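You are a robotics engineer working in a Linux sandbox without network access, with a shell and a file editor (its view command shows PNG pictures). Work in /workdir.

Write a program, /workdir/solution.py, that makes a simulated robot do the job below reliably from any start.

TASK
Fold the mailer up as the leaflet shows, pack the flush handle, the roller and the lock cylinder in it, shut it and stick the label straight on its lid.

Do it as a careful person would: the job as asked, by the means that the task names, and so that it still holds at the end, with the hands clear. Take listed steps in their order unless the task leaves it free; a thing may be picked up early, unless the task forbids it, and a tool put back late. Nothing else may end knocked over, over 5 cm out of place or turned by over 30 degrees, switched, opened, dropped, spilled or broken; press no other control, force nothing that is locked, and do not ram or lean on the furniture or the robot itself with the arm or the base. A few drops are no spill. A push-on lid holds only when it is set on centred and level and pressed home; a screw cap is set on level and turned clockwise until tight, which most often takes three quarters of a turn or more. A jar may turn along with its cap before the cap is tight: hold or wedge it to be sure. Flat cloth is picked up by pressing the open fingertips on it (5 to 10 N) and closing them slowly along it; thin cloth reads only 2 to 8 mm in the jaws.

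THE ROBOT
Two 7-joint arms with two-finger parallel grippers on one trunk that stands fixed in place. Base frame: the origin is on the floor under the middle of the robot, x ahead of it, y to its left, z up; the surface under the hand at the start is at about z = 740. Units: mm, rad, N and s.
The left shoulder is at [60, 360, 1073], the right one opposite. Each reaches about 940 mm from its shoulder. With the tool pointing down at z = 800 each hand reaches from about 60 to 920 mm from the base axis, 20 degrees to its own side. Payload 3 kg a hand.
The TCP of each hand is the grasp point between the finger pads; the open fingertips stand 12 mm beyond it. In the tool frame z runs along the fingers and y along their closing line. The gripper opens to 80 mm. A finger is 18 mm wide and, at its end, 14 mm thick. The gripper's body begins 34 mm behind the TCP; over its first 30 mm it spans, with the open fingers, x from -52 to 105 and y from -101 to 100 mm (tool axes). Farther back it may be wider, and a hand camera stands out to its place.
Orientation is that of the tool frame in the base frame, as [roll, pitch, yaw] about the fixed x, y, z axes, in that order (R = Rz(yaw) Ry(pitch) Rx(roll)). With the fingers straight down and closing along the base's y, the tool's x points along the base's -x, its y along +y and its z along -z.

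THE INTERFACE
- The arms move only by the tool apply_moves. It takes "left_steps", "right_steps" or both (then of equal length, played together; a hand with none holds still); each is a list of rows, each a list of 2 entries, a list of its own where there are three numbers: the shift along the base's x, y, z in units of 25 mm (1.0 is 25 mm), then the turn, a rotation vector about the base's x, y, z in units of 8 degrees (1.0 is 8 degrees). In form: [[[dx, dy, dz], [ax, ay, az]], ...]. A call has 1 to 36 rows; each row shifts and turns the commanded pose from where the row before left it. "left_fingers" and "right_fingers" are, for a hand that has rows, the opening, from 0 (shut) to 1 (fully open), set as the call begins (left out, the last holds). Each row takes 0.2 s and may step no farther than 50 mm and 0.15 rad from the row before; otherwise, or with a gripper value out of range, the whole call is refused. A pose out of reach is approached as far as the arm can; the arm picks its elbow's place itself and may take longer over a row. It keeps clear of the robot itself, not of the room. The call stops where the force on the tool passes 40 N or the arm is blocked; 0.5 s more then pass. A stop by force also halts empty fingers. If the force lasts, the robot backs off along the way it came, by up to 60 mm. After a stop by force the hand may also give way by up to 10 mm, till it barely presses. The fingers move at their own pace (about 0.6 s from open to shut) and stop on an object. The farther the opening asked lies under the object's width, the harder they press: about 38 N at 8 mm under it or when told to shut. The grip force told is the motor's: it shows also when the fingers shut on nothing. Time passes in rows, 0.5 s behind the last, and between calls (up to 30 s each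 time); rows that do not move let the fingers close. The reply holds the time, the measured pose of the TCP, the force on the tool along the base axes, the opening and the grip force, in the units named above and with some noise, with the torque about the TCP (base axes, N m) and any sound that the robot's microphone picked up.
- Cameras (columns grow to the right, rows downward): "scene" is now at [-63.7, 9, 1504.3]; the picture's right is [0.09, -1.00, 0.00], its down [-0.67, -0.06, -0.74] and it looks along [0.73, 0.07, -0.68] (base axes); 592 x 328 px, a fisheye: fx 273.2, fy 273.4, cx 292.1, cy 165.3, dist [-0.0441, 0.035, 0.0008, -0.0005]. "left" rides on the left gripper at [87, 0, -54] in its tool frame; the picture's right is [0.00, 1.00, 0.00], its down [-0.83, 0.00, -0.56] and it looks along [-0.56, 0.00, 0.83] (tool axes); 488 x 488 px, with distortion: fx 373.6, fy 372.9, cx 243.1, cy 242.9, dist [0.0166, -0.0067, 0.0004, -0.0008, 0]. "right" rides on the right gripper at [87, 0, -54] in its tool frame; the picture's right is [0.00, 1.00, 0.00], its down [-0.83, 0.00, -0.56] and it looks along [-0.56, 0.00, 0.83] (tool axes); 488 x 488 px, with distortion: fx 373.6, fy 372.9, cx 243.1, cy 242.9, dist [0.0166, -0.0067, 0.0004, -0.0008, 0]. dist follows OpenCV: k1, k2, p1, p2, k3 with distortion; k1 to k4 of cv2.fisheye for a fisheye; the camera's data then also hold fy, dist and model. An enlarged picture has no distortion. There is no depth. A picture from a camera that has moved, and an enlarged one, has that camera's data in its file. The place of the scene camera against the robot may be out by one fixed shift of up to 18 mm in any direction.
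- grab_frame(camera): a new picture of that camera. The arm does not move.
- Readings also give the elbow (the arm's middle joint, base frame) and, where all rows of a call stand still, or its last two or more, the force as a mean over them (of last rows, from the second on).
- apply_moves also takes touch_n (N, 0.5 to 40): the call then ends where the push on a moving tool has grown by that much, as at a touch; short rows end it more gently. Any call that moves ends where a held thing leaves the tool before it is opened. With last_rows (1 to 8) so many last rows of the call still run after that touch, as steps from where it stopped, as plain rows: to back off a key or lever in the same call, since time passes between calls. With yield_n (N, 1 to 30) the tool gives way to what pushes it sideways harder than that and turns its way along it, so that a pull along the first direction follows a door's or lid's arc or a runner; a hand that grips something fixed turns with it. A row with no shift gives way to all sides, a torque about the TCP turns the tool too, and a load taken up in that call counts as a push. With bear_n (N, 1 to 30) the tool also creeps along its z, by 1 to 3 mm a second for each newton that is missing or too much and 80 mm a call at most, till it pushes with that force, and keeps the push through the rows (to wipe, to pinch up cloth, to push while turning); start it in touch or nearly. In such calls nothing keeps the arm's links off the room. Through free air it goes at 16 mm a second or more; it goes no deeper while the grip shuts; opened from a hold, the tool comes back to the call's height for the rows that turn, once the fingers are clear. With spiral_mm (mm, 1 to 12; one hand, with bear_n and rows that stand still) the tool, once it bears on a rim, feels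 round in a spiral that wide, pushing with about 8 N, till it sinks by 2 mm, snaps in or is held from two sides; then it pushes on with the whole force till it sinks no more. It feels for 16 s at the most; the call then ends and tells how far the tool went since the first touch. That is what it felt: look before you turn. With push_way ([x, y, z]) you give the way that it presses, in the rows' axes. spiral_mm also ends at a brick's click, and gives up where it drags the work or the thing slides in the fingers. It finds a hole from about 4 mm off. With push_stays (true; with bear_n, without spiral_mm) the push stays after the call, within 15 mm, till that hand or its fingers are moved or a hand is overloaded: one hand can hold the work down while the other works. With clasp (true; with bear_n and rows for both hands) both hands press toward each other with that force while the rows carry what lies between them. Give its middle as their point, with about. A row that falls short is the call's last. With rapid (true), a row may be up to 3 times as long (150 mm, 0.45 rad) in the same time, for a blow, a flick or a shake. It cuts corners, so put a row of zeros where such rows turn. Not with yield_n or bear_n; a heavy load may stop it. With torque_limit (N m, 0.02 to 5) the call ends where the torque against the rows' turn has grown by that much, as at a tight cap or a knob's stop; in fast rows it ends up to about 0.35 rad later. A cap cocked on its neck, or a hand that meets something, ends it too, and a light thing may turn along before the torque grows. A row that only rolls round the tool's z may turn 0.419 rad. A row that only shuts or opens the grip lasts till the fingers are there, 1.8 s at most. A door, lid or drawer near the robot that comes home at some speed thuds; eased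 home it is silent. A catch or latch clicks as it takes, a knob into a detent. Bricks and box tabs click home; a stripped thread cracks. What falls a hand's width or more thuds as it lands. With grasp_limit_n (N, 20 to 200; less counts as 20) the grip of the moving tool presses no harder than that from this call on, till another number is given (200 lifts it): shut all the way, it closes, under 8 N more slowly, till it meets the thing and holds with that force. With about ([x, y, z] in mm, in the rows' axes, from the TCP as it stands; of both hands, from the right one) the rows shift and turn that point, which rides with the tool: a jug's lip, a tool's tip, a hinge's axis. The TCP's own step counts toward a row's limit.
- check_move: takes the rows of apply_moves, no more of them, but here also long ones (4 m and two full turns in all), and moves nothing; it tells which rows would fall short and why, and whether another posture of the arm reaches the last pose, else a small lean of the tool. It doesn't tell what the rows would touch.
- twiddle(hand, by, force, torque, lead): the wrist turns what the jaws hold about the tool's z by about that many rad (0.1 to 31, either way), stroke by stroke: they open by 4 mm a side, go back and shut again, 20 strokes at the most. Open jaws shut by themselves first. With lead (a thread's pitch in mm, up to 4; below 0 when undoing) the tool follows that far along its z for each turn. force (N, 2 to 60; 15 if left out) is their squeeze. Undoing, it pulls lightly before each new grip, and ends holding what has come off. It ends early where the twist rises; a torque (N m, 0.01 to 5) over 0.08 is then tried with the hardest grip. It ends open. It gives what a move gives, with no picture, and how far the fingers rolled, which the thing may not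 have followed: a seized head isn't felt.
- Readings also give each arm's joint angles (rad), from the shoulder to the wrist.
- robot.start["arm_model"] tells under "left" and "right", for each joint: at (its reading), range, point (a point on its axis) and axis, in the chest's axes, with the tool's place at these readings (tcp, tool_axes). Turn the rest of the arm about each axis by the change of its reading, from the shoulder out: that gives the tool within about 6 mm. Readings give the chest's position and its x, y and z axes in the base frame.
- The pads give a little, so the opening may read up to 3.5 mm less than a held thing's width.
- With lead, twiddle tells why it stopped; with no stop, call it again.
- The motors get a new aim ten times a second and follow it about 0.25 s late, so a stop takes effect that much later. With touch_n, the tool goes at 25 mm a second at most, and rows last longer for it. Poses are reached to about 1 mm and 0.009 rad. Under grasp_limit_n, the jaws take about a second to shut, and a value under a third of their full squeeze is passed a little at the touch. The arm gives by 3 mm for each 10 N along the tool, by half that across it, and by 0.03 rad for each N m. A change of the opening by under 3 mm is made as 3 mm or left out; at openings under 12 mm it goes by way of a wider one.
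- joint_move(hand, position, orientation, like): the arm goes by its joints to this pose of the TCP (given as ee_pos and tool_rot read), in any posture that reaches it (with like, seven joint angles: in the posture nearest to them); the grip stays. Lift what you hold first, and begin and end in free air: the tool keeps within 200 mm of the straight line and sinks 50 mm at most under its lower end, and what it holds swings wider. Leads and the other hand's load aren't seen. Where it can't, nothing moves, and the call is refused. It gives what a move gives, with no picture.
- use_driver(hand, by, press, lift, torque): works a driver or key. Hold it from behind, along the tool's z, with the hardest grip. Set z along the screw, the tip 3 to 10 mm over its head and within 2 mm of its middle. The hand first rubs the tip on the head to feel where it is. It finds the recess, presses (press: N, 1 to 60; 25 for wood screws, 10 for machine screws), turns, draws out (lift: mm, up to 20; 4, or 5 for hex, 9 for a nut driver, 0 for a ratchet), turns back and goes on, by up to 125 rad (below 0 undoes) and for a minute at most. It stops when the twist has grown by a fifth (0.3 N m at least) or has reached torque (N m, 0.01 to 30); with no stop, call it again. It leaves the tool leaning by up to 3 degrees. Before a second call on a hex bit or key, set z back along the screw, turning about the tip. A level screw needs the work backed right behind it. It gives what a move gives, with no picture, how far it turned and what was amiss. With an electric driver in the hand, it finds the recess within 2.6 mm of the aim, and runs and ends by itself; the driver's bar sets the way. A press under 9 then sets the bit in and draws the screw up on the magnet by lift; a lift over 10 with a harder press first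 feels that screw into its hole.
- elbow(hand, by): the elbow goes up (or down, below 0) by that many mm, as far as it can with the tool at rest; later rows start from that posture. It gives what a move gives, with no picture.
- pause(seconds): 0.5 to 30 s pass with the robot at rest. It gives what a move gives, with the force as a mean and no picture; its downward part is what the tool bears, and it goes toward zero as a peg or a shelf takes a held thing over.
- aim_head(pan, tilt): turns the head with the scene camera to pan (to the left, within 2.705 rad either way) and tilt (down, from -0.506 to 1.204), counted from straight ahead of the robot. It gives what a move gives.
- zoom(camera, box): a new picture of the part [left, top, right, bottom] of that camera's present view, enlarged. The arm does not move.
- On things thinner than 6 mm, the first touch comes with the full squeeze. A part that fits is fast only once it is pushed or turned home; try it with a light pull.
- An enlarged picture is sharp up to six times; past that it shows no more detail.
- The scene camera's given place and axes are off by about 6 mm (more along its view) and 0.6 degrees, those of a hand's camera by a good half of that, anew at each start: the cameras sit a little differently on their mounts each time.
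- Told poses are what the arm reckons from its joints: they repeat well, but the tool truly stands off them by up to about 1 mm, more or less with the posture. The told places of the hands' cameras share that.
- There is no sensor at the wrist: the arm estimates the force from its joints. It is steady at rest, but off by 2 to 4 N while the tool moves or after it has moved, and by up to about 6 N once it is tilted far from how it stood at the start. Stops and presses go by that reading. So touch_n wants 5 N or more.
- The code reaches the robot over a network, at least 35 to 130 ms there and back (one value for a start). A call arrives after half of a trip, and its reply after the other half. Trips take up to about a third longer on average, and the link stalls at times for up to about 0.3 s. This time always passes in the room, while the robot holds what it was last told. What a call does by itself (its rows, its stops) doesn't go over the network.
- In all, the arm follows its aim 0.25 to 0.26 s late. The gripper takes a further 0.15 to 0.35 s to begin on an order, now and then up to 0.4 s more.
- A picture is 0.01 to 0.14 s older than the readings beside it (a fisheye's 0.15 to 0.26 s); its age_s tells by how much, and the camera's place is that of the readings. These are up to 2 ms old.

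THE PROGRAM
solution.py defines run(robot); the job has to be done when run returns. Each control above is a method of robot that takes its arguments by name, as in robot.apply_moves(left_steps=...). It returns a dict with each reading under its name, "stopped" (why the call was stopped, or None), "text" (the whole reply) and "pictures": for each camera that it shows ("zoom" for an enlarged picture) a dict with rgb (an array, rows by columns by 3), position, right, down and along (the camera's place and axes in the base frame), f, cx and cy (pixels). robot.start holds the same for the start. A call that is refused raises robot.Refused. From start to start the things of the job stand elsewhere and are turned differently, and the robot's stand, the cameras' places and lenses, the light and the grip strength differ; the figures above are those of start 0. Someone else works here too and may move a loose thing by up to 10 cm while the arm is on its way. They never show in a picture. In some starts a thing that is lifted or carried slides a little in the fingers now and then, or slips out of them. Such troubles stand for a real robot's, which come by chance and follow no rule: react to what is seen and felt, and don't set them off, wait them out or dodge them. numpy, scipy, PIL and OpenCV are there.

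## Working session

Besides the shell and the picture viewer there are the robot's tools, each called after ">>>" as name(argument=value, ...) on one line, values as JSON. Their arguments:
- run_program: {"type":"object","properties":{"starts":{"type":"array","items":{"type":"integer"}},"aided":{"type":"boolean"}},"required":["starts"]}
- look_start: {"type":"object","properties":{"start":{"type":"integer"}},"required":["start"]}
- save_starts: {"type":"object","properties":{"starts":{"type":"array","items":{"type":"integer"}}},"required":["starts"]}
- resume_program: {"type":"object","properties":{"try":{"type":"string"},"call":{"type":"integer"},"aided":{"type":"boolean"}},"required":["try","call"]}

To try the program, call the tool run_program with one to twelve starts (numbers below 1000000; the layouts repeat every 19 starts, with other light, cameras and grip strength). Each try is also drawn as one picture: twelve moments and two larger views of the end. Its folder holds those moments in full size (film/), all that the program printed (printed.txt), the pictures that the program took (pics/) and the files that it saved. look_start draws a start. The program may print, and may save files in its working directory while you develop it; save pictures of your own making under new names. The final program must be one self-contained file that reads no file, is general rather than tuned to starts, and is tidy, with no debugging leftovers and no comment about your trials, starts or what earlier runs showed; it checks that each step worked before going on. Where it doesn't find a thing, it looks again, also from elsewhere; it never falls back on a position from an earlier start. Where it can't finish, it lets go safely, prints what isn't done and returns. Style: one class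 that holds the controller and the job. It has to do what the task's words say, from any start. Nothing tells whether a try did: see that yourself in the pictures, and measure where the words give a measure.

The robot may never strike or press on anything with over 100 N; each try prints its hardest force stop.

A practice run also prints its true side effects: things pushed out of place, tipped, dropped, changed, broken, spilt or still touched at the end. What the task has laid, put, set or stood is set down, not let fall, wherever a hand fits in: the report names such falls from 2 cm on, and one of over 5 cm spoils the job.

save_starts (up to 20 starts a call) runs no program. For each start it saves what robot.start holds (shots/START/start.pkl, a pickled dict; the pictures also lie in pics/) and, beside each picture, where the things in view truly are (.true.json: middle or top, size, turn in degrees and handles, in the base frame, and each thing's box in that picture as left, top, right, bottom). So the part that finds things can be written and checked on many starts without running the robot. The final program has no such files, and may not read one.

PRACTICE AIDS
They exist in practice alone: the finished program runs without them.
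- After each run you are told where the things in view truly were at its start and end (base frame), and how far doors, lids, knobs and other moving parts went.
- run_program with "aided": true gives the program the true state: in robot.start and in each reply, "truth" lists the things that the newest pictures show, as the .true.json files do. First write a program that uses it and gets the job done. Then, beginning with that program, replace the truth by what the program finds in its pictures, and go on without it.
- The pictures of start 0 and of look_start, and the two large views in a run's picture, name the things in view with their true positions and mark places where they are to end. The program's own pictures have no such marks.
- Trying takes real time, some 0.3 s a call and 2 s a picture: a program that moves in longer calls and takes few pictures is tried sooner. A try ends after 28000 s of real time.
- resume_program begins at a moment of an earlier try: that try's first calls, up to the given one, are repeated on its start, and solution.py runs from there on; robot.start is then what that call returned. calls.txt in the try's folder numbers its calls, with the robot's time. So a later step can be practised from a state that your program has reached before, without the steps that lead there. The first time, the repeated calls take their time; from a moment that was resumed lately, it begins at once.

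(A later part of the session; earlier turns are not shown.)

```bash
cd /workdir && cat src/a_geom.py src/b_ctl.py
```

```text
"""Fold a roll-end mailer with two arms, pack it, shut it and label it.

Lengths are in mm and angles in degrees. A pose is a pair (position, rotation) of a
hand's TCP. Unless said otherwise it is given in the mailer's frame: the origin lies on
the table under the middle of the mailer's base, x runs to its right, y toward its lid.
"""
import itertools
import re
from contextlib import suppress
from functools import partial

import cv2
import numpy as np
from scipy.optimize import minimize
from scipy.spatial.transform import Rotation

TABLE = 740.0
CARD = 3.0
WRIST = 207.0
HANDS = ('left', 'right')
SIDE = {'left': -1, 'right': 1}
OTHER = {'left': 'right', 'right': 'left'}


def vec(*values):
    return np.array(values, float)


def sin(angle):
    return np.sin(np.radians(angle))


def cos(angle):
    return np.cos(np.radians(angle))


def wrap(angle, period=360):
    return (angle + period / 2) % period - period / 2


def turn(axis, angle):
    return Rotation.from_euler(axis, angle, degrees=True)


def axes(z, x):
    """The rotation whose z axis is z and whose x axis lies nearest to x."""
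    z = np.array(z, float) / np.linalg.norm(z)
    x = np.array(x, float) - z * np.dot(x, z)
    x /= np.linalg.norm(x)
    return Rotation.from_matrix(np.stack([x, np.cross(z, x), z], 1))


def at(point, rot, spot=(0, 0, 12)):
    """The pose that brings a spot of the tool (its fingertips, if not given) to a point."""
    return np.array(point, float) - rot.apply(np.array(spot, float)), rot


def about(pose, centre, rot):
    centre = np.array(centre, float)
    return centre + rot.apply(pose[0] - centre), rot * pose[1]


def shifted(pose, dx=0.0, dy=0.0, dz=0.0):
    return pose[0] + vec(dx, dy, dz), pose[1]


def back(pose, distance):
    """The pose drawn back along the fingers."""
    return pose[0] - pose[1].apply([0, 0, distance]), pose[1]


def stride(start, end, step, spin):
    """How many steps of at most step mm and spin rad lead from one pose to another."""
    return int(np.ceil(max(1, np.linalg.norm(end[0] - start[0]) / step,
                           (end[1] * start[1].inv()).magnitude() / spin)))


def between(start, end, count):
    """Evenly spaced poses after one pose, up to another."""
    twist = (end[1] * start[1].inv()).as_rotvec()
    return [(start[0] + (end[0] - start[0]) * share, Rotation.from_rotvec(twist * share) * start[1])
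            for share in np.arange(1, count + 1) / count]


def listed(path):
    return path if isinstance(path, list) else [path]


def apart(place, other):
    """How far, at most, the mailer's corners are from where they would be at another place."""
    return np.linalg.norm(place[:2] - other[:2]) + 2 * abs(wrap(place[2] - other[2]))


def corners(low, high):
    return np.array(list(itertools.product(*zip(low, high))), float)


def lattice(low, high, spacing=25):
    """Points that cover a rectangle on the table."""
    xs, ys = (np.linspace(a, b, int((b - a) / spacing) + 2) for a, b in zip(low, high))
    return np.array([(x, y, 0) for x in xs for y in ys])


def mirrored(half):
    return half + [(-x, y) for x, y in reversed(half)]


def blank_panels():
    """name: (parent, a point of its crease, the axis that folds it up, its flat outline)"""
    panels = {
        'base': (None, None, None, mirrored([(108.3, -56.5), (108.3, 56.5)])),
        'front': ('base', (0, -56.5), (-1, 0), mirrored([(104.8, -115.5), (104.8, -56.5)])),
        'back': ('base', (0, 56.5), (1, 0), mirrored([(104.8, 56.5), (104.8, 115.5)])),
        'lid': ('back', (0, 115.5), (1, 0), mirrored([(97, 115.5), (97, 225)])),
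        'tuck': ('lid', (0, 225), (1, 0),
                 mirrored([(91.5, 225), (91, 256), (88, 267), (80, 274.5), (69, 277)])),
    }
    ear = [(104.8, 58.5), (156, 60), (156, 97), (131, 111), (104.8, 113.5)]
    sides = {
        'back ear': ('back', 104.8, ear),
        'front ear': ('front', 104.8, [(x, -y) for x, y in ear]),
        'outer': ('base', 108.3, [(108.3, -57.5), (167.3, -57.5), (167.3, 57.5), (108.3, 57.5)]),
        'top': ('outer', 167.3, [(167.3, -54), (174.2, -54), (174.2, 54), (167.3, 54)]),
        'inner': ('top', 174.2, [(174.2, -53.5), (230.5, -51.5), (230.5, 51.5), (174.2, 53.5)]),
        'wing': ('lid', 97, [(97, 117), (107, 120.5), (120.5, 130), (136, 147.5), (146, 165),
                             (146, 201.5), (97, 216)]),
    }
    for hand, s in SIDE.items():
        for name, (parent, crease, outline) in sides.items():
            parent = parent if parent in panels else f'{hand} {parent}'
            panels[f'{hand} {name}'] = (parent, (s * crease, 0), (0, -s),
                                        [(s * x, y) for x, y in outline])
    return panels


def rim_of(panels, spacing=5.0):
    """Points along the rims of all panels: each one's panel, place, and way outward."""
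    names, points, outs = [], [], []
    for name, (_, _, _, outline) in panels.items():
        outline = np.array(outline, float)
        for start, end in zip(outline, np.roll(outline, -1, 0)):
            length = np.linalg.norm(end - start)
            out = (end - start)[::-1] * (1, -1) / length
            count = max(1, int(length / spacing))
            names += [name] * count
            points += [start + (end - start) * (i + 0.5) / count for i in range(count)]
            outs += [out * np.sign(out @ (start - outline.mean(0)))] * count
    return np.array(names), np.array(points), np.array(outs)


def inside(outline, points, margin=0.0):
    """Whether points lie within a convex outline, by a margin."""
    outline = np.array(outline, float)
    inward = (np.roll(outline, -1, 0) - outline)[:, ::-1] * (1, -1)
    inward /= np.linalg.norm(inward, axis=1, keepdims=True)
    inward *= np.sign(inward[0] @ (outline.mean(0) - outline[0]))
    return (points @ inward.T - (outline * inward).sum(1)).min(1) > margin


PANELS = blank_panels()
CREASES = [name for name in PANELS if name != 'base']
RIM_PANELS, RIM_POINTS, RIM_OUTS = rim_of(PANELS)
RIM_INDEX = np.array([list(PANELS).index(name) for name in RIM_PANELS])
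CUT = ~np.any([inside(panel[3], RIM_POINTS + 0.5 * RIM_OUTS) for panel in PANELS.values()], 0)
BLANK = np.array([(x, y, 0) for panel in PANELS.values() for x, y in panel[3]])


def hinged(frame, crease, axis, angle):
    """A frame (rotation matrix, shift) turned about a level line through a point of its own."""
    cross = np.array([[0, 0, axis[1]], [0, 0, -axis[0]], [-axis[1], axis[0], 0]], float)
    rot, crease = np.eye(3) + sin(angle) * cross + (1 - cos(angle)) * cross @ cross, vec(*crease, 0)
    return frame[0] @ rot, frame[1] + frame[0] @ (crease - rot @ crease)


def panel_frames(state):
    """The frames that take each flat panel to its place in the base frame.

    The lid's weight can tilt the base up about the back wall's crease, so that wall's
    angle counts from the table.
    """
    c, s = cos(state['yaw']), sin(state['yaw'])
    level = np.array([[c, -s, 0], [s, c, 0], [0, 0, 1]]), vec(state['x'], state['y'], TABLE + CARD / 2)
    frames = {'base': hinged(level, *PANELS['back'][1:3], -state['tilt'])}
    for name in CREASES:
        parent, crease, axis, _ = PANELS[name]
        frames[name] = hinged(level if name == 'back' else frames[parent], crease, axis, state[name])
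    return frames


def panel_points(frames, name, points, face=0):
    """Points of a flat panel in the base frame; face is 1 inside, -1 outside, 0 between."""
    rot, shift = frames[name]
    return np.array(points, float) @ rot[:, :2].T + shift + rot[:, 2] * face * CARD / 2


def rim_points(frames, face=0, offsets=0.0):
    """All points of the panels' rims in the base frame, maybe offset within their panels."""
    rots, shifts = (np.array(values)[RIM_INDEX] for values in zip(*(frames[name] for name in PANELS)))
    flat = np.column_stack([RIM_POINTS + offsets, np.broadcast_to(face * CARD / 2, len(RIM_POINTS))])
    return np.einsum('nij,nj->ni', rots, flat) + shifts


def hand_boxes(opening):
    """Boxes (low corner, high corner) in the tool frame that hold a hand, fingers first."""
    boxes = []
    for s in (-1, 1):
        for thick, z0, z1 in ((14, -7, 12), (24, -34, -7)):
            y0, y1 = sorted((s * opening / 2, s * (opening / 2 + thick)))
            boxes.append(((-10, y0, z0), (10, y1, z1)))
    return boxes + [((-22, -101, -66), (22, 101, -34)), ((-32, -101, -100), (32, 101, -48)),
                    ((-52, -18, -86), (-28, 18, -42)), ((28, -15, -85), (112, 15, -42)),
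                    ((-50, -50, -230), (50, 50, -100))]


def project(camera, points):
    """Pixel and depth of points of the base frame."""
    local = (np.asarray(points, float) - camera['position']) @ camera['axes']
    depth = local[..., 2]
    a, b = (local[..., i] / np.maximum(depth, 1e-3) for i in (0, 1))
    square = a * a + b * b
    if camera.get('model') == 'fisheye':
        radius = np.sqrt(square) + 1e-12
        angle = np.arctan(radius)
        gain = angle * np.polyval([*camera['dist'][::-1], 1], angle ** 2) / radius
        a, b = a * gain, b * gain
    elif camera.get('dist') is not None:
        k1, k2, p1, p2, k3 = camera['dist']
        gain = np.polyval([k3, k2, k1, 1], np.minimum(square, 1.5))
        a, b = (a * gain + 2 * p1 * a * b + p2 * (square + 2 * a * a),
                b * gain + 2 * p2 * a * b + p1 * (square + 2 * b * b))
    return np.stack([camera['f'] * a + camera['cx'],
                     camera.get('fy', camera['f']) * b + camera['cy']], -1), depth


def homography(view):
    """The matrix that takes a direction to its pixel in a picture without distortion."""
    return np.array([[view['f'], 0, view['cx']], [0, view['f'], view['cy']], [0, 0, 1]]) @ view['axes'].T


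def sample(image, pixels, outside=0.0):
    """An image's values at an array (rows, columns, 2) of pixels."""
    pixels = np.clip(pixels, -1e4, 1e4).astype(np.float32)
    return cv2.remap(image, pixels[..., 0], pixels[..., 1], cv2.INTER_LINEAR,
                     borderValue=(outside,) * 4)


def fill(mask, pixels, convex=False):
    """Paint a polygon, or the hull of some pixels, into a mask."""
    pixels = np.round(np.clip(pixels, -1e4, 1e4) * 16).astype(np.int32)
    cv2.fillPoly(mask, [cv2.convexHull(pixels) if convex else pixels], 1, shift=4)


def chroma(rgb, blur=0.8):
    """Redness and yellowness, which shadows hardly change, and the log of the brightness."""
    log = np.log(cv2.GaussianBlur(rgb.astype(np.float32), (0, 0), blur) + 4)
    return np.stack([log[..., 0] - log[..., 1], log[..., 1] - log[..., 2], log[..., 1]], -1)


BALL = np.array([v / np.linalg.norm(v) for v in itertools.product((-1, 0, 1), repeat=3) if any(v)])
CARD_TINT = vec(0.12, 0.125)
CELL = 4.0
MAP = np.stack(np.meshgrid(np.arange(120, 960, CELL), np.arange(-760, 560, CELL), indexing='ij'), -1)
ACROSS = axes([0, 0, -1], [0, -1, 0])
ALONG = {hand: axes([0, 0, -1], [s, 0, 0]) for hand, s in SIDE.items()}
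NEUTRAL = axes([0, 0, -1], [-1, 0, 0])
# joint angles of a parked arm: with the elbow up, out by 55, 75 and 35 degrees, in by 15 and 25
POSTURES = (vec(0, -0.2, 0, 2.6, 0, 0.8, 0), vec(-1.86, 0.95, 1.82, 2.52, -1.01, 1.2, 0.63),
            vec(-1.76, 1.28, 1.81, 2.5, -1.21, 1.48, 0.75), vec(-2.01, 0.63, 1.91, 2.56, -0.74, 0.97, 0.45),
            vec(2.24, 0.35, -2.33, 2.59, 0.34, 0.83, -0.35), vec(1.99, 0.48, -2.08, 2.57, 0.54, 0.89, -0.5))
ITEMS = {'flush handle': (110, 32, 17), 'roller': (82, 23, 17), 'lock cylinder': (60, 32, 14)}
# width in the jaws, whether it is taken by its length, how far from its middle
GRIPS = {'flush handle': (32, False, 20), 'roller': (23, False, 0), 'lock cylinder': (60, True, 0)}
# in the tray: the fingertips' place, the hand's turn, how far the jaws part, a last shift
BERTHS = {'flush handle': ((-53, 8, 25.5), turn('x', 12) * ALONG['left'], 6.4, 0),
          'roller': ((60, 0, 19), ACROSS, 11, 9),
          'lock cylinder': ((-20, -28, 19), ACROSS, 8, 0)}
# a flap's length, where along it it is pushed, how far it is bent, the jaws' opening,
# how far the hand tilts at the end and how far it leans from the start
FLAPS = {'inner': (55.8, 0, 172, 20, 0, 0), 'back ear': (51.2, 76, 143, 40, 15, 22)}
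CAMERA_PLACE, CAMERA_VIEW = vec(87, 0, -54), vec(-0.56, 0, 0.83)
HAND_HULL = np.concatenate([corners(*box) for box in hand_boxes(80)])
HAND_POINTS = np.concatenate([lattice((-32, -101), (32, 101)), lattice((-52, -18), (112, 18))])
BLANK_POINTS = np.array([(x, y, 0) for x, y in RIM_POINTS[::4]] + list(BLANK))
WORK_LANES = lattice((-305, -60), (305, 148))
SQUEEZE_LANES = np.concatenate([lattice((-365, -34), (365, 34)), lattice((-282, -112), (282, 128))])
PIVOT = vec(0, 40, 0)
FRONT_CREASE, BACK_CREASE, LID_CREASE = vec(0, -56.5, 1.5), vec(0, 56.5, 1.5), vec(0, 56.5, 60.5)
LABEL = (76, 90)
LABEL_HEIGHT = 75.0
LABEL_END = 30.0  # the stiff part at its near end
# ways to hold the label: how far the hand is swung round to the right, and its camera's side
HOLDS = ((0, 1), (20, 1), (0, -1), (25, -1), (45, -1))


def item_extent(name):
    """Half the length and width that an item may take up, the roller's wheels included."""
    return vec(49, 20) if name == 'roller' else vec(*ITEMS[name][:2]) / 2


class Trouble(Exception):
    """A step did not go as it should."""
class MailerJob:
    """The controller and the job."""

    def __init__(self, robot):
        self.robot = robot
        self.reading = robot.start
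        self.arms = robot.start['arm_model']
        self.chest = vec(*robot.start['chest position'])
        self.aim = {hand: self.measured(hand) for hand in HANDS}
        self.state = {'x': 480.0, 'y': -50.0, 'yaw': -90.0, 'tilt': 0.0, **dict.fromkeys(CREASES, 0.0),
                      **{(camera, i): 0.0 for camera in ('scene', *HANDS) for i in range(6)}}
        self.table_tint = {}
        self.table_light = {}
        self.items = {}
        self.overview = self.backdrop = self.label = self.work = self.off_way = None
        self.taken = None  # where the item in the left hand was picked up
        self.hold = None  # how the label lies in the right hand
        self.tried = []  # grips on the flat blank that came to a stop
        self.locked, self.fetched = set(), set()
        self.clicks = 0
        self.work_in(0, 0, -90)

    # ---- frames and readings

    def work_in(self, x, y, yaw):
        """Give poses in the frame of a thing that stands at this place on the table."""
        self.origin, self.heading = vec(x, y, TABLE), turn('z', yaw)

    def work_on_mailer(self):
        self.work_in(*self.mailer_place())

    def mailer_place(self):
        return vec(self.state['x'], self.state['y'], self.state['yaw'])

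    def to_base(self, pose):
        return self.origin + self.heading.apply(pose[0]), self.heading * pose[1]

    def to_work(self, pose):
        return self.heading.inv().apply(pose[0] - self.origin), self.heading.inv() * pose[1]

    def seen_from(self, place, pose):
        """Bring a pose from the frame of a thing at some place into the frame of the work."""
        return self.to_work((self.placed(pose[0], place), turn('z', place[2]) * pose[1]))

    def measured(self, hand):
        return (np.array(self.reading[hand + '_ee_pos'], float),
                Rotation.from_euler('xyz', self.reading[hand + '_tool_rot']))

    def now(self, hand):
        return self.to_work(self.aim[hand])

    def joints(self, hand):
        return vec(*self.reading[hand + '_joint angles'])

    def opening(self, hand):
        return self.reading[hand + '_opening']

    def grips(self, hand):
        return self.reading[hand + '_finger_force'] > 5 and self.opening(hand) > 0.8

    def take(self, reading):
        self.reading = reading
        self.clicks += sum(line.count('click') for line in reading['text'].splitlines() if 'heard' in line)

    def settle(self, *hands):
        """Take a hand's aim from where it is, after a stop or so that no error adds up."""
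        for hand in hands:
            self.aim[hand] = self.measured(hand)

    # ---- the arms' postures

    def arm_pose(self, hand, joints):
        """For some joint angles: the TCP's place and axes, its rates by joint, and the joints' places."""
        arm = self.arms[hand]
        rot, shift, points, ways = np.eye(3), np.zeros(3), [], []
        for point, axis, angle in zip(arm['point'], arm['axis'], joints - arm['at']):
            points.append(rot @ point + shift)
            ways.append(rot @ axis)
            swing = cv2.Rodrigues(ways[-1] * angle)[0]
            rot, shift = swing @ rot, swing @ (shift - points[-1]) + points[-1]
        tcp = rot @ arm['tcp'] + shift
        rates = np.hstack([np.cross(ways, tcp - points) / 300, ways]).T
        return tcp + self.chest, rot @ np.transpose(arm['tool_axes']), rates, points + self.chest

    def follow(self, hand, joints, poses):
        """Lead an arm's model through poses of the base frame by the least motion of its joints.

        Returns the last joint angles and the arm's ease, which is under 1 if it comes near a
        joint's end, a singular posture, itself or the trunk.
        """
        low, high = np.transpose(self.arms[hand]['range'])
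        ease = 1.0
        for position, rot in poses:
            for tries_left in range(4, -1, -1):
                tcp, tool, rates, points = self.arm_pose(hand, joints)
                error = np.r_[(position - tcp) / 300, cv2.Rodrigues(rot.as_matrix() @ tool.T)[0].ravel()]
                if error @ error < 1e-4 or not tries_left:
                    break
                joints = joints + rates.T @ np.linalg.solve(rates @ rates.T + 1e-3 * np.eye(6), error)
            fold = high[3] - 0.22 * min(np.sin(joints[4]), 0) ** 2 - joints[3]
            ease = min(ease, min(*(joints - low), *(high - joints), fold) / 0.12,
                       np.linalg.svd(rates, compute_uv=False)[-1] / 0.3, (-SIDE[hand] * points[3, 1] - 40) / 120)
        return joints, ease

    def eases(self, hand, path, posture=None):
        """An arm's least ease up to each pose of a path: as it stands, or once parked in a posture."""
        last, joints = self.now(hand), self.joints(hand)
        if posture is not None:
            last, joints = self.parking(hand), self.parked_joints(hand, posture)
        eases = []
        for pose in self.route(hand, last, path[0]) + path[1:]:
            joints, ease = self.follow(hand, joints, map(self.to_base, between(last, pose, stride(last, pose, 70, 0.25))))
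            last, eases = pose, eases + [ease]
        return np.minimum.accumulate(eases)[-len(path):]

    def ease(self, hand, path, posture=None):
        return self.eases(hand, path, posture)[-1]

    def postures(self, hand, path):
        """Pairs of ease and posture (None for the present one) for a path, the best first."""
        ranks = [(self.ease(hand, path) + 0.05, None)]
        ranks += [(self.ease(hand, path, posture), posture) for posture in POSTURES]
        return sorted(ranks, key=lambda rank: -rank[0])

    def best_ease(self, hand, path, enough=0.6):
        best = -np.inf
        for posture in (None, *POSTURES):
            if best < enough:
                best = max(best, self.ease(hand, path, posture))
        return min(best, enough)

    def parking(self, hand):
        """A pose at the mailer's side, where a hand hides nothing."""
        out = max(400 - SIDE[hand] * self.state['y'], 400)
        return self.to_work((vec(480, -SIDE[hand] * out, TABLE + 240), NEUTRAL))

    def parked_joints(self, hand, posture):
        start = self.arm_pose(hand, posture)[0], NEUTRAL
        return self.follow(hand, posture, between(start, self.to_base(self.parking(hand)), 5))[0]

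    def park_in(self, hand, posture):
        """From free air, take an arm by its joints to its parking place, by way of other postures if need be."""
        position, rot = self.to_base(self.parking(hand))
        for goal in (step for via in (posture, *POSTURES[:3], POSTURES[0]) for step in (via, posture)):
            with suppress(self.robot.Refused):
                self.take(self.robot.joint_move(hand=hand, position=position.tolist(),
                                                orientation=rot.as_euler('xyz').tolist(),
                                                like=self.parked_joints(hand, goal).tolist()))
                if goal is posture:
                    break
        self.settle(hand)

    # ---- moving

    def spread(self, paths, step, spin):
        """Both hands' paths in the base frame, equally long and cut into short steps."""
        paths = {hand: [self.to_base(pose) for pose in listed(path)] for hand, path in paths.items()}
        last, poses = dict(self.aim), {hand: [] for hand in HANDS}
        for i in range(max(map(len, paths.values()), default=1)):
            goal = {**last, **{hand: path[min(i, len(path) - 1)] for hand, path in paths.items()}}
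            count = max(stride(last[hand], goal[hand], step, spin) for hand in HANDS)
            for hand in HANDS:
                poses[hand] += between(last[hand], goal[hand], count)
            last = goal
        return poses

    def rows(self, poses):
        """The rows that lead both hands from their aims through poses of the base frame."""
        return {hand + '_steps': [[((after[0] - before[0]) / 25).tolist(),
                                   ((after[1] * before[1].inv()).as_rotvec(degrees=True) / 8).tolist()]
                                  for before, after in zip([self.aim[hand], *path], path)]
                for hand, path in poses.items()}

    def move(self, paths=None, jaws=None, step=45, spin=0.14, wait=0, strict=True, loose=False, **options):
        """Lead hands along paths (hand: a pose or a list of poses) with these jaw openings.

        wait adds still rows at the end. A move that is stopped or falls short raises
        Trouble, or returns False if it is not strict. In a loose move, card is meant to
        slide in the fingers, and that does not end it.
        """
        poses = self.spread(paths or {}, step, spin)
        fingers = {hand + '_fingers': width / 80 for hand, width in (jaws or {}).items()}
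        for hand in HANDS:
            poses[hand] += poses[hand][-1:] * wait
        while poses['left']:
            part, done = {hand: poses[hand][:36] for hand in HANDS}, 36
            self.take(self.robot.apply_moves(**self.rows(part), **fingers, **options))
            self.aim = {hand: part[hand][-1] for hand in HANDS}
            slip = re.search(r'row (\d+).*left the tool', self.reading['stopped'] or '')
            lag = max(np.linalg.norm(self.measured(hand)[0] - self.aim[hand][0]) for hand in HANDS)
            if slip and loose:
                self.settle(*HANDS)
                done = max(int(slip[1]) - 1, 1)
            elif self.reading['stopped'] or lag > 16 or 'out of reach' in self.reading['text']:
                self.settle(*HANDS)
                if strict:
                    raise Trouble(self.reading['stopped'] or 'a hand fell short of its way')
                return False
            poses, fingers = {hand: poses[hand][done:] for hand in HANDS}, {}
        return True

    def can_reach(self, paths):
        """Whether the robot itself finds no fault with going to and along some paths."""
        paths = {hand: self.route(hand, self.now(hand), path[0]) + path[:0:-(len(path) // 16 + 1)][::-1]
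                 for hand, path in paths.items()}
        reply = self.robot.check_move(**self.rows(self.spread(paths, 1e4, 1.5)))
        return not any(reply.get(hand + ' hand would fall short') for hand in HANDS)

    def route(self, hand, start, goal, height=None):
        """Up, across with all of the hand over a height, and down; the wrist never winds up."""
        if height is None:
            height = max(self.mailer_points()[:, 2].max() - TABLE, LABEL_HEIGHT) + 25
            height += 80 * (self.hold is not None)
        ends = [self.to_base(start), self.to_base(goal)]
        rolls, leans, middle = [], [], 70 * SIDE[hand]
        for _, rot in ends:
            _, _, z, w = (rot * NEUTRAL.inv()).as_quat()
            rolls.append(middle + wrap(2 * np.degrees(np.arctan2(z, w)) - middle))
            leans.append((rot * NEUTRAL.inv() * turn('z', -rolls[-1])).as_rotvec())
        poses = []
        for share in np.linspace(0, 1, 5):
            position, roll, lean = (a + (b - a) * share for a, b in ([p for p, _ in ends], rolls, leans))
            rot = Rotation.from_rotvec(lean) * turn('z', roll) * NEUTRAL
            lack = TABLE + height - (position + rot.apply(HAND_HULL))[:, 2].min()
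            poses.append(self.to_work(self.uncramped(shifted((position, rot), dz=max(lack, 0)))))
        return poses + [goal]

    def from_shoulder(self, hand, pose):
        """The way from a shoulder to the wrist, for a pose of the base frame."""
        return back(pose, WRIST)[0] - self.chest - self.arms[hand]['point'][0]

    def uncramped(self, pose):
        """A pose of the base frame, moved outward if its wrist is too near a shoulder."""
        way = min((self.from_shoulder(hand, pose) for hand in HANDS), key=np.linalg.norm)
        level = np.linalg.norm(way[:2])
        lack = max(np.sqrt(max(340 ** 2 - way[2] ** 2, 0)) - level, 0)
        return shifted(pose, *(way[:2] * lack / level))

    def suit(self, hand, path):
        """Give an arm a posture in which it follows a path with ease; returns whether it can."""
        if self.ease(hand, path) > 0.95 and self.can_reach({hand: path}):
            return True
        first, *others = [posture for _, posture in self.postures(hand, path)]
        for posture in (first, *others[:2], first):
            if posture is not None:
                self.park(hand)
                self.park_in(hand, posture)
            if self.can_reach({hand: path}):
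                return True
        return False

    def travel(self, paths, jaws=None):
        """Take hands through free air to the first poses of their paths."""
        for hand, path in paths.items():
            self.suit(hand, listed(path))
        self.move({hand: self.route(hand, self.now(hand), listed(path)[0]) for hand, path in paths.items()}, jaws)
        self.settle(*paths)

    def parked(self, hand):
        return stride(self.now(hand), self.parking(hand), 40, 0.1) == 1

    def park(self, *hands):
        routes = {hand: self.route(hand, self.now(hand), self.parking(hand)) for hand in hands if not self.parked(hand)}
        if routes and not self.move(routes, strict=False):
            for hand in routes:
                if self.reading['stopped'] or self.now(hand)[0][2] < 110:
                    raise Trouble('a hand cannot get clear')
                self.park_in(hand, POSTURES[0])
        self.settle(*routes)

    def let_go(self, hand, opening=30, distance=70):
        self.move(jaws={hand: opening}, wait=2, loose=True)
        self.move({hand: back(self.now(hand), distance)}, step=20, loose=True)
```

```bash
cd /workdir && cat src/f_fold.py src/z_dev.py
```

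```text
    # ---- folding the tray

    def pinch(self, hand, path, opening=36, distance=70):
        """Come at a panel along the fingers and shut them on it, at the first pose of a path."""
        path = listed(path)
        self.approach({hand: [back(path[0], distance), *path]}, {hand: opening})
        self.move({hand: path[0]}, step=20)
        self.move(jaws={hand: 0}, wait=2)
        self.check_grip(hand)

    def check_grip(self, *hands):
        if not all(0.8 < self.opening(hand) < 9 for hand in hands):
            raise Trouble('the card is not in the fingers')

    def overbend(self, hand, there, home, hold, opening=36, distance=70):
        """Pinch a panel, bend it too far, hold it so for some rows, and lead it to where it rests."""
        self.pinch(hand, there + home, opening, distance)
        self.move({hand: there[1:]}, wait=hold)
        self.check_grip(hand)
        self.move({hand: home}, wait=1)
        self.let_go(hand, 28, distance)

    def raise_flap(self, hand, name):
        """Bend up one of two opposite flaps.

        The back of a finger presses on the flap's edge and lifts it by friction, while the other
        hand stems against the push: at the other flap's edge, or holding it if it stands already.
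        Once the flap stays a little off the table, the finger goes under it for the rest.
        """
        length, y, top, opening, last_tilt, lean = FLAPS[name]
        crease, other = PANELS[f'right {name}'][1][0], OTHER[hand]
        lean_rot = turn('x', -lean) * ACROSS
        flat = self.state[f'{other} {name}'] < 45

        def finger(side, x, z, tilt=0):
            s = SIDE[side]
            return at((s * x, y, z + 4), turn('y', s * tilt) * lean_rot,
                      (-5 * np.sign(lean), s * (opening / 2 + 14), 8))

        def overlap(angle):
            return np.interp(angle, (0, 20, 33, 45, 60, 90), (4.2, 3.9, 3.4, 2.3, 1.5, 1))

        def arc(angle):
            if angle < 90:
                return finger(hand, crease + length * cos(angle) + 1.5 * sin(angle) - overlap(angle),
                              max(length * sin(angle) - np.interp(angle, (45, 60), (8, 11)), 0.7))
            return finger(hand, crease + (length - 12) * cos(angle) + 1.5 * sin(angle) - 1,
                          1.5 + (length - 12) * sin(angle) - 1.5 * cos(angle), min(angle - 90, last_tilt))

        def strut(angle):
            return finger(hand, crease + (length - 4.2) * cos(angle), 0.7 + (length - 4.2) * sin(angle))

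        def brace(by):
            if flat:
                return finger(other, crease + length - by, 0.7)
            return at((SIDE[other] * (crease - by), y + 2, 14), lean_rot)

        start = np.clip(self.state[f'{hand} {name}'], 10, 75)
        near = shifted(arc(start), SIDE[hand] * 12)
        paths = {hand: [shifted(near, dz=11), near, arc(45), arc(top)],
                 other: [shifted(brace(-8), dz=11) if flat else back(brace(0), 60), brace(0)]}
        self.approach(paths, {hand: opening, other: opening if flat else 36})
        self.move({hand: near, other: brace(-7 * flat)}, step=3 if flat else 12)
        if not flat:
            self.move(jaws={other: 0}, wait=2)
            self.check_grip(other)
        if start < 12:
            self.move({hand: strut(0), other: brace(4.2)}, step=3, wait=1)
            self.move({hand: [strut(angle) for angle in (8, 16, 24, 32)]}, step=4, wait=1)
            self.move({hand: [shifted(near, dz=22), near], other: brace(0)}, step=6)
        for angles, step, wait in (((10,), 3, 1), ((20, 26, 33, 39, 45, 52, 60, 75, 90), 4, 0),
                                   (np.linspace(90, top, 8)[1:], 8, 50), (np.linspace(top, 100, 5)[1:], 12, 0)):
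            angles = np.maximum(angles, start)
            self.move({hand: [arc(angle) for angle in angles], other: [brace(overlap(angle)) for angle in angles]},
                      step=step, wait=wait)
        self.state.update({f'{hand} {name}': 88, **({f'{hand} top': 6} if name == 'inner' else {})})
        self.move({hand: [finger(hand, crease + 12, length), finger(hand, crease + 20, 100)]}, step=12)
        self.let_go(other, max(opening, 24), 70)

    def rock_forward(self):
        """Carry the blank to its place by the inner walls, and press it down on its front wall.

        It is stood on that wall's edge, so that the push goes through the fingers and doesn't
        twist it in them. As it rises it is moved away from the trunk, which would cramp the wrists.
        """
        start, bent = self.mailer_place(), max(self.state['front'], 0)
        work = vec(*self.work[:2], start[2] + wrap(self.work[2] - start[2]))

        def grips(tilt=0.0, slope=0.0, lift=0.0, place=work):
            share = np.interp(tilt, (20, 70), (0, 1))
            shift = (share * np.clip(work[1], -40, 40), share * (max(510, self.edge + 122) - work[0]) - 59 * (1 - cos(slope)),
                     59 * sin(slope) - 1.5 * (1 - cos(slope)) + lift)
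            poses = [shifted(about((vec(s * 175.5, 25, 42), turn('x', -52) * ACROSS), FRONT_CREASE, turn('x', tilt)), *shift)
                     for s in SIDE.values()]
            return [self.seen_from(place, pose) for pose in poses]

        def paths(pairs):
            return dict(zip(HANDS, map(list, zip(*pairs))))

        carry = [grips(lift=4, place=place) for place in np.linspace(start, work, 5)]
        rise = [grips(tilt, max(tilt - bent, 0), 7) for tilt in np.linspace(0, 72, 10)[1:]]
        press = [grips(*angles, -0.5) for angles in np.linspace((72, 72 - bent), (85, 0), 13)]
        home = [grips(tilt, 0, -min(0.5, tilt / 40)) for tilt in np.linspace(85, 0, 18)[1:]]
        above = [back(pose, 45) for pose in grips(place=start)]
        self.approach(paths([above, *carry, *rise, *press, *home]), dict.fromkeys(HANDS, 36))
        self.move(paths([grips(place=start)]), step=20)
        self.move(jaws=dict.fromkeys(HANDS, 0), wait=2)
        self.check_grip(*HANDS)
        self.move(paths(carry), step=20, spin=0.05)
        self.state.update(x=work[0], y=work[1], yaw=wrap(work[2]))
        self.move(paths(rise), step=25)
        self.move(paths(press), step=6, wait=50)
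        self.state['front'] = 47
        self.move(paths(home), step=15, wait=1)
        self.move(jaws=dict.fromkeys(HANDS, 30), wait=2, loose=True)
        self.move(paths([grips(lift=70)]), step=20)

    def far_hand(self):
        """The hand whose arm is less cramped at the mailer's front."""
        return 'left' if self.state['y'] < 0 else 'right'

    def bend_front_wall(self):
        """Pinch the front wall by its top edge and bend it inward as far as the hand can go."""
        hand = self.far_hand()
        x = -SIDE[hand] * np.clip(100 - abs(self.state['y']), 30, 70)

        def pose(angle):
            up = vec(0, -cos(angle), sin(angle))
            return at(FRONT_CREASE + (x, 0, 0) + 40.5 * up, axes(-up, (SIDE[hand], 0, 0)))

        self.overbend(hand, [pose(angle) for angle in np.linspace(max(self.state['front'], 55), 126, 12)],
                      [pose(angle) for angle in np.linspace(126, 76, 8)[1:]], 120, distance=35)
        self.state['front'] = 74

    def hold_handle(self, hand):
        """Hold the blank down by an inner wall, in a posture that also suits rolling that side up."""
        s = SIDE[hand]
        grip = about((vec(s * 175.5, 0, 42), ACROSS), (s * 175.2, 0, 2), turn('y', s * 12))
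        self.pinch(hand, [about(grip, BACK_CREASE, turn('x', -self.state['tilt'])),
                          (vec(s * 150, -8, 50), turn('y', s * 38) * ACROSS), (vec(s * 104, -8, 36), ACROSS)], 44, 60)
        self.move({hand: grip}, step=8)
        self.state.update({f'{hand} inner': 72, 'back': self.state['back'] + self.state['tilt'], 'tilt': 0})

    def hold_front(self, hand, x=68, z=50, lean=30):
        self.pinch(hand, (vec(SIDE[hand] * x, -57.5, z), turn('y', SIDE[hand] * lean) * ALONG[hand]), 30, 60)

    @staticmethod
    def on_ear(hand, end, wall, ear, height, out, slant, dz=0.0):
        """A pinch on an ear (end -1: front, 1: back) while its wall and it stand at these angles."""
        s = SIDE[hand]
        up, inward = vec(0, end * cos(wall), sin(wall)), vec(0, -end * sin(wall), cos(wall))
        along = cos(ear) * vec(s, 0, 0) + sin(ear) * inward
        return (vec(s * 104.8, end * 56.5, 1.5 + dz) + height * up + out * along,
                axes(-cos(slant) * up - sin(slant) * along, cos(slant) * along - sin(slant) * up))

    def crank_front_wall(self):
        """Turn a front ear outward, and use it as a crank to overbend the front wall."""
        hand = self.far_hand()
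        start = min(self.state['front'] + 16, 88), self.state[f'{hand} front ear']

        def pose(wall, ear):
            return self.on_ear(hand, -1, wall, ear, 44, 37, 16, -1.0 * (wall > 90))

        way = [(92, -20), (95, -45), (99, -70), *((wall, -96) for wall in np.linspace(105, 145, 8))]
        self.hold_handle(OTHER[hand])
        self.overbend(hand, [pose(*angles) for angles in [start] + way],
                      [pose(*angles) for angles in way[-2::-1] + [(87, 0), (87, 20), (87, 0)]], 80, 46, 35)
        self.state.update({'front': 84, f'{hand} front ear': 0})
        self.let_go(OTHER[hand], 44, 60)

    def fold_front_ear(self, hand):
        s, wall = SIDE[hand], self.state['front']
        up, inward = vec(0, -cos(wall), sin(wall)), vec(0, sin(wall), cos(wall))

        def pose(angle):
            along = cos(angle) * vec(s, 0, 0) + sin(angle) * inward
            return at(FRONT_CREASE + (s * 104.8, 0, 0) + 39 * along + 27 * up, axes(-up, along))

        self.hold_handle(OTHER[hand])
        self.overbend(hand, [pose(angle) for angle in np.linspace(self.state[f'{hand} front ear'], 138, 20)],
                      [pose(angle) for angle in np.linspace(138, 80, 9)[1:]], 60, distance=50)
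        self.state[f'{hand} front ear'] = 80
        self.let_go(OTHER[hand], 44, 60)

    def raise_back_wall(self):
        """Lift the back wall by its left ear, in two grips; the left hand then holds it upright."""
        def first(wall):
            return self.on_ear('left', 1, wall, self.state['left back ear'], 27, 38, 44, -min(1.5, wall / 13))

        def second(share):
            wall, ear = (self.state[name] + (goal - self.state[name]) * share
                         for name, goal in (('back', 90), ('left back ear', 68)))
            return self.on_ear('left', 1, wall, ear, 35, 43, 10, -5 * min(1, 3 * share))

        if self.state['back'] < 18:
            self.overbend('left', [first(wall) for wall in np.linspace(max(self.state['back'], 0), 61, 9)],
                          [first(wall) for wall in np.linspace(61, 34, 5)[1:]], 40)
            self.state['back'] = 26
            self.park('left')
            self.look(('back',))
        path = [second(share) for share in np.linspace(0, 1, 9)]
        self.pinch('left', path, 36, 35)
        self.move({'left': path[1:]}, wait=2)
        self.check_grip('left')
        self.state.update({'back': 90, 'left back ear': 68})

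    def lift_outer_wall(self, hand):
        """With the inner wall in hand, bend the outer wall up so that a finger fits under it."""
        s = SIDE[hand]

        def pose(wall, handle, pull=0.0):
            x = 108.3 + 59 * cos(wall) + 6.9 * cos(wall + 6) + 40.5 * cos(handle) - pull
            z = 1.5 + 59 * sin(wall) + 6.9 * sin(wall + 6) + 40.5 * sin(handle)
            return vec(s * x, 0, z), turn('y', s * (90 - handle)) * ACROSS

        self.move({hand: [pose(wall, 78 + 0.48 * wall, min(2, wall / 7.5))
                          for wall in np.linspace(0, 50, 9)[1:]]}, wait=20)
        self.check_grip(hand)
        self.move({hand: [pose(wall, 102) for wall in np.linspace(50, 27, 4)[1:]]})
        self.let_go(hand, 50, 60)
        self.state[f'{hand} outer'] = 25

    def roll_side(self, hand):
        """Push the outer wall upright and squeeze the inner one down over the ears; returns whether it clicked.

        The tabs land on the base beside their slots. Shut jaws draw them past the slots, and
        as the jaws part under a firm push, they drop in.
        """
        s = SIDE[hand]

        def pose(x, z, tilt, opening):
            return at((s * x, -8, z), turn('y', s * tilt) * ACROSS, (0, -s * opening / 2, 12))

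        def under(wall):
            if wall < 52:
                return pose(103.7 + 66 * cos(wall), 66 * sin(wall) - 7.6, 38, 80)
            radius = 56 - (wall - 52) / 7.6
            return pose(108.3 + radius * cos(wall) + 1.5 * sin(wall), 1.5 + radius * sin(wall) - 1.5 * cos(wall), 38, 80)

        start = pose(182, 11, 38, 80)
        above = back(shifted(start, dz=10), 70)
        if self.parked(hand):
            self.travel({hand: [above, start, pose(110, 24, 0, 12)]}, {hand: 80})
        self.move({hand: above}, {hand: 80})
        self.move({hand: [back(shifted(start, dz=5), 20), start]}, step=15)
        self.move({hand: [under(wall) for wall in np.linspace(27, 90, 12)]}, step=8)
        self.move({hand: pose(110.8, 52, 38, 44)}, {hand: 44}, step=6, wait=2, loose=True)
        self.move({hand: [pose(110.8, 52, 15, 44), pose(110.8, 46, 0, 44)]}, step=6, spin=0.08, loose=True)
        self.clicks = 0
        self.state.update({f'{hand} outer': 50, f'{hand} top': 40})
        for opening, z in ((37, 38), (30, 31), (23, 27), (17, 25), (12, 24)):
            self.move({hand: pose(110.3, z, 0, opening)}, {hand: opening}, wait=2, strict=False, loose=True)
        for push, opening in ((20, 12), (30, 13), *((15, 0), (30, 0), (30, 13)) * 6):
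            if self.clicks < 2:
                self.take(self.robot.apply_moves(**{hand + '_steps': [[[0] * 3] * 2] * 10, hand + '_fingers': opening / 80},
                                                 bear_n=push, push_stays=True))
        self.settle(hand)
        if self.clicks:
            self.locked |= {'tilt', 'front', 'back', *(f'{hand} {name}' for name in ('outer', 'top', 'inner', 'front ear', 'back ear'))}
            self.state.update(dict.fromkeys(self.locked, 89.5), tilt=0)
        self.move({hand: shifted(self.now(hand), dz=8)}, {hand: 24}, wait=2, strict=False)
        self.move({hand: shifted(self.now(hand), dz=65)}, step=20, strict=False)
        self.settle(hand)
        return self.clicks > 0

    def lock_side(self, hand):
        if not any(self.roll_side(hand) for _ in range(3)):
            raise Trouble(f'the {hand} wall did not click home')

    def fold_right_side(self):
        flat = self.state['right outer'] < 15
        if flat:
            self.hold_handle('right')
        else:
            self.hold_front('right', 55, 58, 10)
        self.raise_back_wall()
        if flat:
            self.lift_outer_wall('right')
        else:
            self.let_go('right', 24)
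            self.park('right')
        self.lock_side('right')
        self.let_go('left', 30, 60)
        self.state['left back ear'] = 80

    def fold_left_side(self):
        self.hold_front('right')
        if self.state['left outer'] < 15:
            self.hold_handle('left')
            self.lift_outer_wall('left')
        self.lock_side('left')
        self.let_go('right', 24)
        self.move({'left': (vec(-160, -8, 150), turn('y', -20) * ACROSS)})


import pickle, base64, zlib, time, traceback
np.set_printoptions(precision=1, suppress=True, linewidth=200)


LOG = open('calls.pkl', 'wb'); SEEN = open('seen.pkl', 'wb'); OUT = open('log.txt', 'w'); say = print
def print(*a, **k):
    say(*a, **k, file=OUT, flush=True)
    if a and str(a[0]).startswith(('Trouble', 'Not done')): say(' '.join(map(str, a))[:110])


class Counter:
    def __init__(s, robot, n): s._r = robot; s.n = n; s.truth = {}; s.start = robot.start; s.Refused = robot.Refused; s.upd(robot.start)
    def upd(s, r):
        s.fresh = {t['name']: t for t in r.get('truth') or []}; s.truth.update(s.fresh)
    def __getattr__(s, name):
        def call(**k):
            s.n += 1
            try: r = getattr(s._r, name)(**k)
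            except s.Refused as e: print('  [%d] REFUSED' % s.n, name, str(e)[:160]); raise
            if name in ('zoom', 'grab_frame'): s.upd(r)
            elif name != 'check_move': pickle.dump((s.n, name, k, {a: b for a, b in r.items() if a not in ('pictures', 'truth', 'arm_model')}, where()), LOG); LOG.flush()
            if name == 'check_move': s.check = ' '.join('%s: %s' % (h, str(r.get(h + ' hand would fall short'))[:110]) for h in HANDS if r.get(h + ' hand would fall short'))
            return r
        return call


def where(frames=None):
    names = [f for f in (frames or traceback.extract_stack()) if f.name not in ('move', 'run', 'call', 'take', 'where', 'script', 'attempt', '<module>', '<lambda>', 'st', 'act') and f.filename == where.__code__.co_filename]
    return ' < '.join('%s:%d' % (f.name, f.lineno) for f in names[::-1][:4])
def true_name(n): return 'mailer ' + {'front': 'front wall', 'back': 'back wall', 'tuck': 'tuck flap'}.get(n, n.replace('wing', 'lid wing').replace('outer', 'outer wall').replace('inner', 'inner wall').replace('top', 'wall top'))
def short(n): return n.replace('left ', 'L').replace('right ', 'R').replace('front ear', 'fe').replace('back ear', 'be')


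class Dev(MailerJob):
    KEEP = ('state', 'aim', 'table_tint', 'table_light', 'items', 'overview', 'label', 'edge', 'table', 'room', 'head_room', 'off_way', 'origin', 'heading', 'work', 'shown', 'backdrop', 'locked', 'fetched', 'taken', 'hold')
    shown = {}

    def force(s, h): return s.heading.inv().apply(s.reading[h + '_force'])

    def st(s, tag, end='\n'):
        print('  [%d] %s' % (s.robot.n, tag), ' | '.join('%s p%s e%s F%s o%.1f q%s' % (h[0], s.to_work(s.measured(h))[0].round(), s.heading.inv().apply(s.measured(h)[0] - s.aim[h][0]), s.force(h).round(), s.opening(h), s.joints(h)) for h in HANDS if not s.parked(h)), end=end)

    def take(s, r):
        super().take(r)
        if r['stopped']: s.st('STOP ' + r['stopped'][:90] + ' @ ' + where() + '\n       ')
        for l in r['text'].splitlines():
            if 'short' in l or 'reach' in l: print('  [%d] !' % s.robot.n, l[:200], where())
        if 'heard' in r['text']: print('  [%d]' % s.robot.n, [l for l in r['text'].splitlines() if 'heard' in l][0][:60], where())

    def move(s, paths=None, *a, **k):
        ok = super().move(paths, *a, **k)
        lag = max(np.linalg.norm(s.measured(h)[0] - s.aim[h][0]) for h in HANDS)
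        if lag > 14 or VERBOSE: s.st('lag ' + where())
        for h in HANDS:
            if paths and h in paths:
                e = s.follow(h, s.joints(h), [s.measured(h)])[1]
                if e < 0.45: print('  [%d] ease %s %.2f' % (s.robot.n, h, e), s.joints(h), where())
        return ok

    def park_in(s, h, posture):
        super().park_in(h, posture)
        print('  [%d] posture %s %d off %.2f' % (s.robot.n, h, [p is posture for p in POSTURES].index(True), np.abs(s.joints(h) - s.parked_joints(h, posture)).max()))

    def suit(s, h, path):
        r = super().suit(h, path); e = s.ease(h, path)
        if e < 0.7 or not r: print('  [%d] suit %s %.2f' % (s.robot.n, h, e), r, s.to_base(path[0])[0].round(), where())
        return r

    def can_reach(s, p):
        ok = super().can_reach(p)
        if not ok: print('  [%d] unreachable' % s.robot.n, s.robot.check)
        return ok

    def true_state(s, T=None):
        T = T or s.robot.fresh; out = {n: T[true_name(n)]['now'] for n in CREASES if true_name(n) in T}
        if 'mailer' in T: out.update(x=T['mailer']['centre'][0], y=T['mailer']['centre'][1], yaw=T['mailer']['yaw'], tilt=T['mailer']['tilt'])
        return out

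    def picture(s, camera, around=None):
        s.view = super().picture(camera, around); s.view['n'] = s.robot.n
        pickle.dump(dict(view={k: v for k, v in s.view.items() if k not in ('rgb', 'chroma', 'hidden')}, state=dict(s.state), truth=s.robot.fresh, where=where(), items=dict(s.items), locked=set(s.locked), label=s.label,
                         reading={k: v for k, v in s.reading.items() if k not in ('pictures', 'truth', 'arm_model')}, tint=s.table_tint, light=s.table_light), SEEN); SEEN.flush()
        return s.view

    def ang(s, tag='', cams=('scene',)):
        t = {}
        for c in cams: s.robot.grab_frame(camera=c); t.update(s.true_state())
        loc = s.to_work((vec(t['x'], t['y'], TABLE), NEUTRAL))[0][:2] if 'x' in t else ''
        print('  [%d] %s true:' % (s.robot.n, tag), loc, t.get('yaw'), t.get('tilt'), ' '.join('%s=%d' % (short(n), round(t[n])) for n in CREASES if n in t and abs(t[n] - s.shown.get(n, 0)) > 1.5))
        s.shown = {**s.shown, **t}

    def measure(s, views, changed=()):
        s.share = super().measure(views, changed); return s.share

    def look(s, changed=(), more=()):
        before = dict(s.state); T = dict(s.robot.fresh) if more else {}
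        try: super().look(changed, more)
        finally:
            t = s.true_state({**T, **s.robot.fresh})
            if not t:
                print('  [%d] look %.2f' % (s.robot.n, s.share), s.mailer_place(), ' '.join('%s=%d' % (short(n), round(s.state[n])) for n in CREASES if abs(s.state[n] - s.shown.get(n, 0)) > 2.5)); s.shown = dict(s.state)
            else:
                d = [wrap(s.state[k] - t[k]) for k in ('x', 'y', 'yaw')] if 'x' in t else []
                print('  [%d] look %.2f moved%s err%s' % (s.robot.n, s.share, vec(*[wrap(t.get(k, s.state[k]) - before[k]) for k in ('x', 'y', 'yaw')]), np.array(d)), 'tilt%d' % t['tilt'] if t.get('tilt') else '',
                      ' '.join('%s=%d(%+d)' % (short(n), round(t[n]), round(s.state[n] - t[n])) for n in CREASES if n in t and (n in changed or abs(t[n] - s.shown.get(n, 0)) > 3.5 or abs(s.state[n] - t[n]) > 6)))
                s.shown = {**s.shown, **t}

    def unmoved(s):
        r = super().unmoved()
        if not r: print('  [%d] NOT unmoved' % s.robot.n, s.mailer_place(), [s.true_state().get(k) for k in ('x', 'y', 'yaw')], where())
        return r

    def locate(s, name):
        r = super().locate(name); t = s.robot.truth.get(name)
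        if t and (VERBOSE or r > 4 or np.linalg.norm(s.items[name][:2] - t['centre'][:2]) > 7):
            print('  [%d] locate' % s.robot.n, name, s.items[name], 'changed %.0f' % r, 'err', s.items[name][:2] - t['centre'][:2], '%.0f' % wrap(s.items[name][2] - t['yaw'], 180))
        return r

    def in_tray(s, name):
        r = super().in_tray(name); t = s.robot.fresh.get(name)
        print('  [%d] in_tray' % s.robot.n, name, r, t and (s.to_work((vec(*t['centre']), ACROSS))[0], t['tilt'], round(wrap(t['yaw'] - s.state['yaw'], 180))))
        return r

    def find_label(s, view, height, allowed=1):
        r = super().find_label(view, height, allowed); t = s.robot.fresh.get('label')
        print('  [%d] label' % s.robot.n, height, r, t and (s.to_work((vec(*t['centre']), ACROSS))[0] if height < 70 else t['centre'], t['yaw'], t['tilt'], 'rel %.0f' % wrap(t['yaw'] - s.true_state().get('yaw', 0))), 'mine %.1f' % wrap(r[2] - s.state['yaw']) if r is not None else '')
        return r

    def lay_label(s): print('  hold', s.hold); super().lay_label()

    def cages(s, way):
        r = super().cages(way); print('  cages', len(way), r[:2]); return r

    def plan_places(s):
        way, work = super().plan_places(); print('  edge', s.edge, 'start', way[0], 'stage', way[-1], 'work', work, len(way)); return way, work

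    def spare_place(s, name, lean):
        s.spot = super().spare_place(name, lean); print('  [%d] aside' % s.robot.n, name, s.items[name], s.spot, lean); return s.spot

    def save(s, name):
        d = {k: getattr(s, k) for k in s.KEEP if hasattr(s, k)}
        if d.get('overview'): d['overview'] = {**{k: v for k, v in d['overview'].items() if k not in ('chroma', 'card', 'hidden', 'dark')}, 'rgb': np.zeros(d['overview']['rgb'].shape, np.uint8)}
        d.update(n=s.robot.n, arms=s.arms, chest=s.chest, step=name)
        pickle.dump(d, open('ck_%s.pkl' % name, 'wb'))

    def attempt(s, name, action, goals):
        i = [n for n, _, _ in MailerJob.steps(s)].index(name)
        s.save('%02d' % i); print('%02d %s @%d t=%.0f cpu=%.0f' % (i, name, s.robot.n, s.reading['time'], time.process_time()))
        def act():
            try: action()
            except Trouble as e:
                print('  [%d] raised at' % s.robot.n, where(traceback.extract_tb(e.__traceback__))); raise
        return super().attempt(name, act, goals)

    def steps(s): return super().steps()[int(getattr(s, 'step', 0)):LAST + 1]


def run(robot):
    d = pickle.loads(zlib.decompress(base64.b64decode(CHECKPOINT))) if CHECKPOINT else {'n': 0}
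    c = Counter(robot, d.pop('n'))
    if 'arms' in d: c.start = {**c.start, 'arm_model': d['arms']}
    job = Dev(c); job.__dict__.update(d)
    script(job)
    job.save('%02d' % (LAST + 1)); print('end @%d t=%.0f' % (job.robot.n, job.reading['time']))


def trace(j, cams=('scene',)):
    mv = j.move
    def move(*a, **k):
        ok = mv(*a, **k); j.st('m', ''); j.ang('', cams); return ok
    j.move = move


LAST = 99
def script(j): j.run()
```

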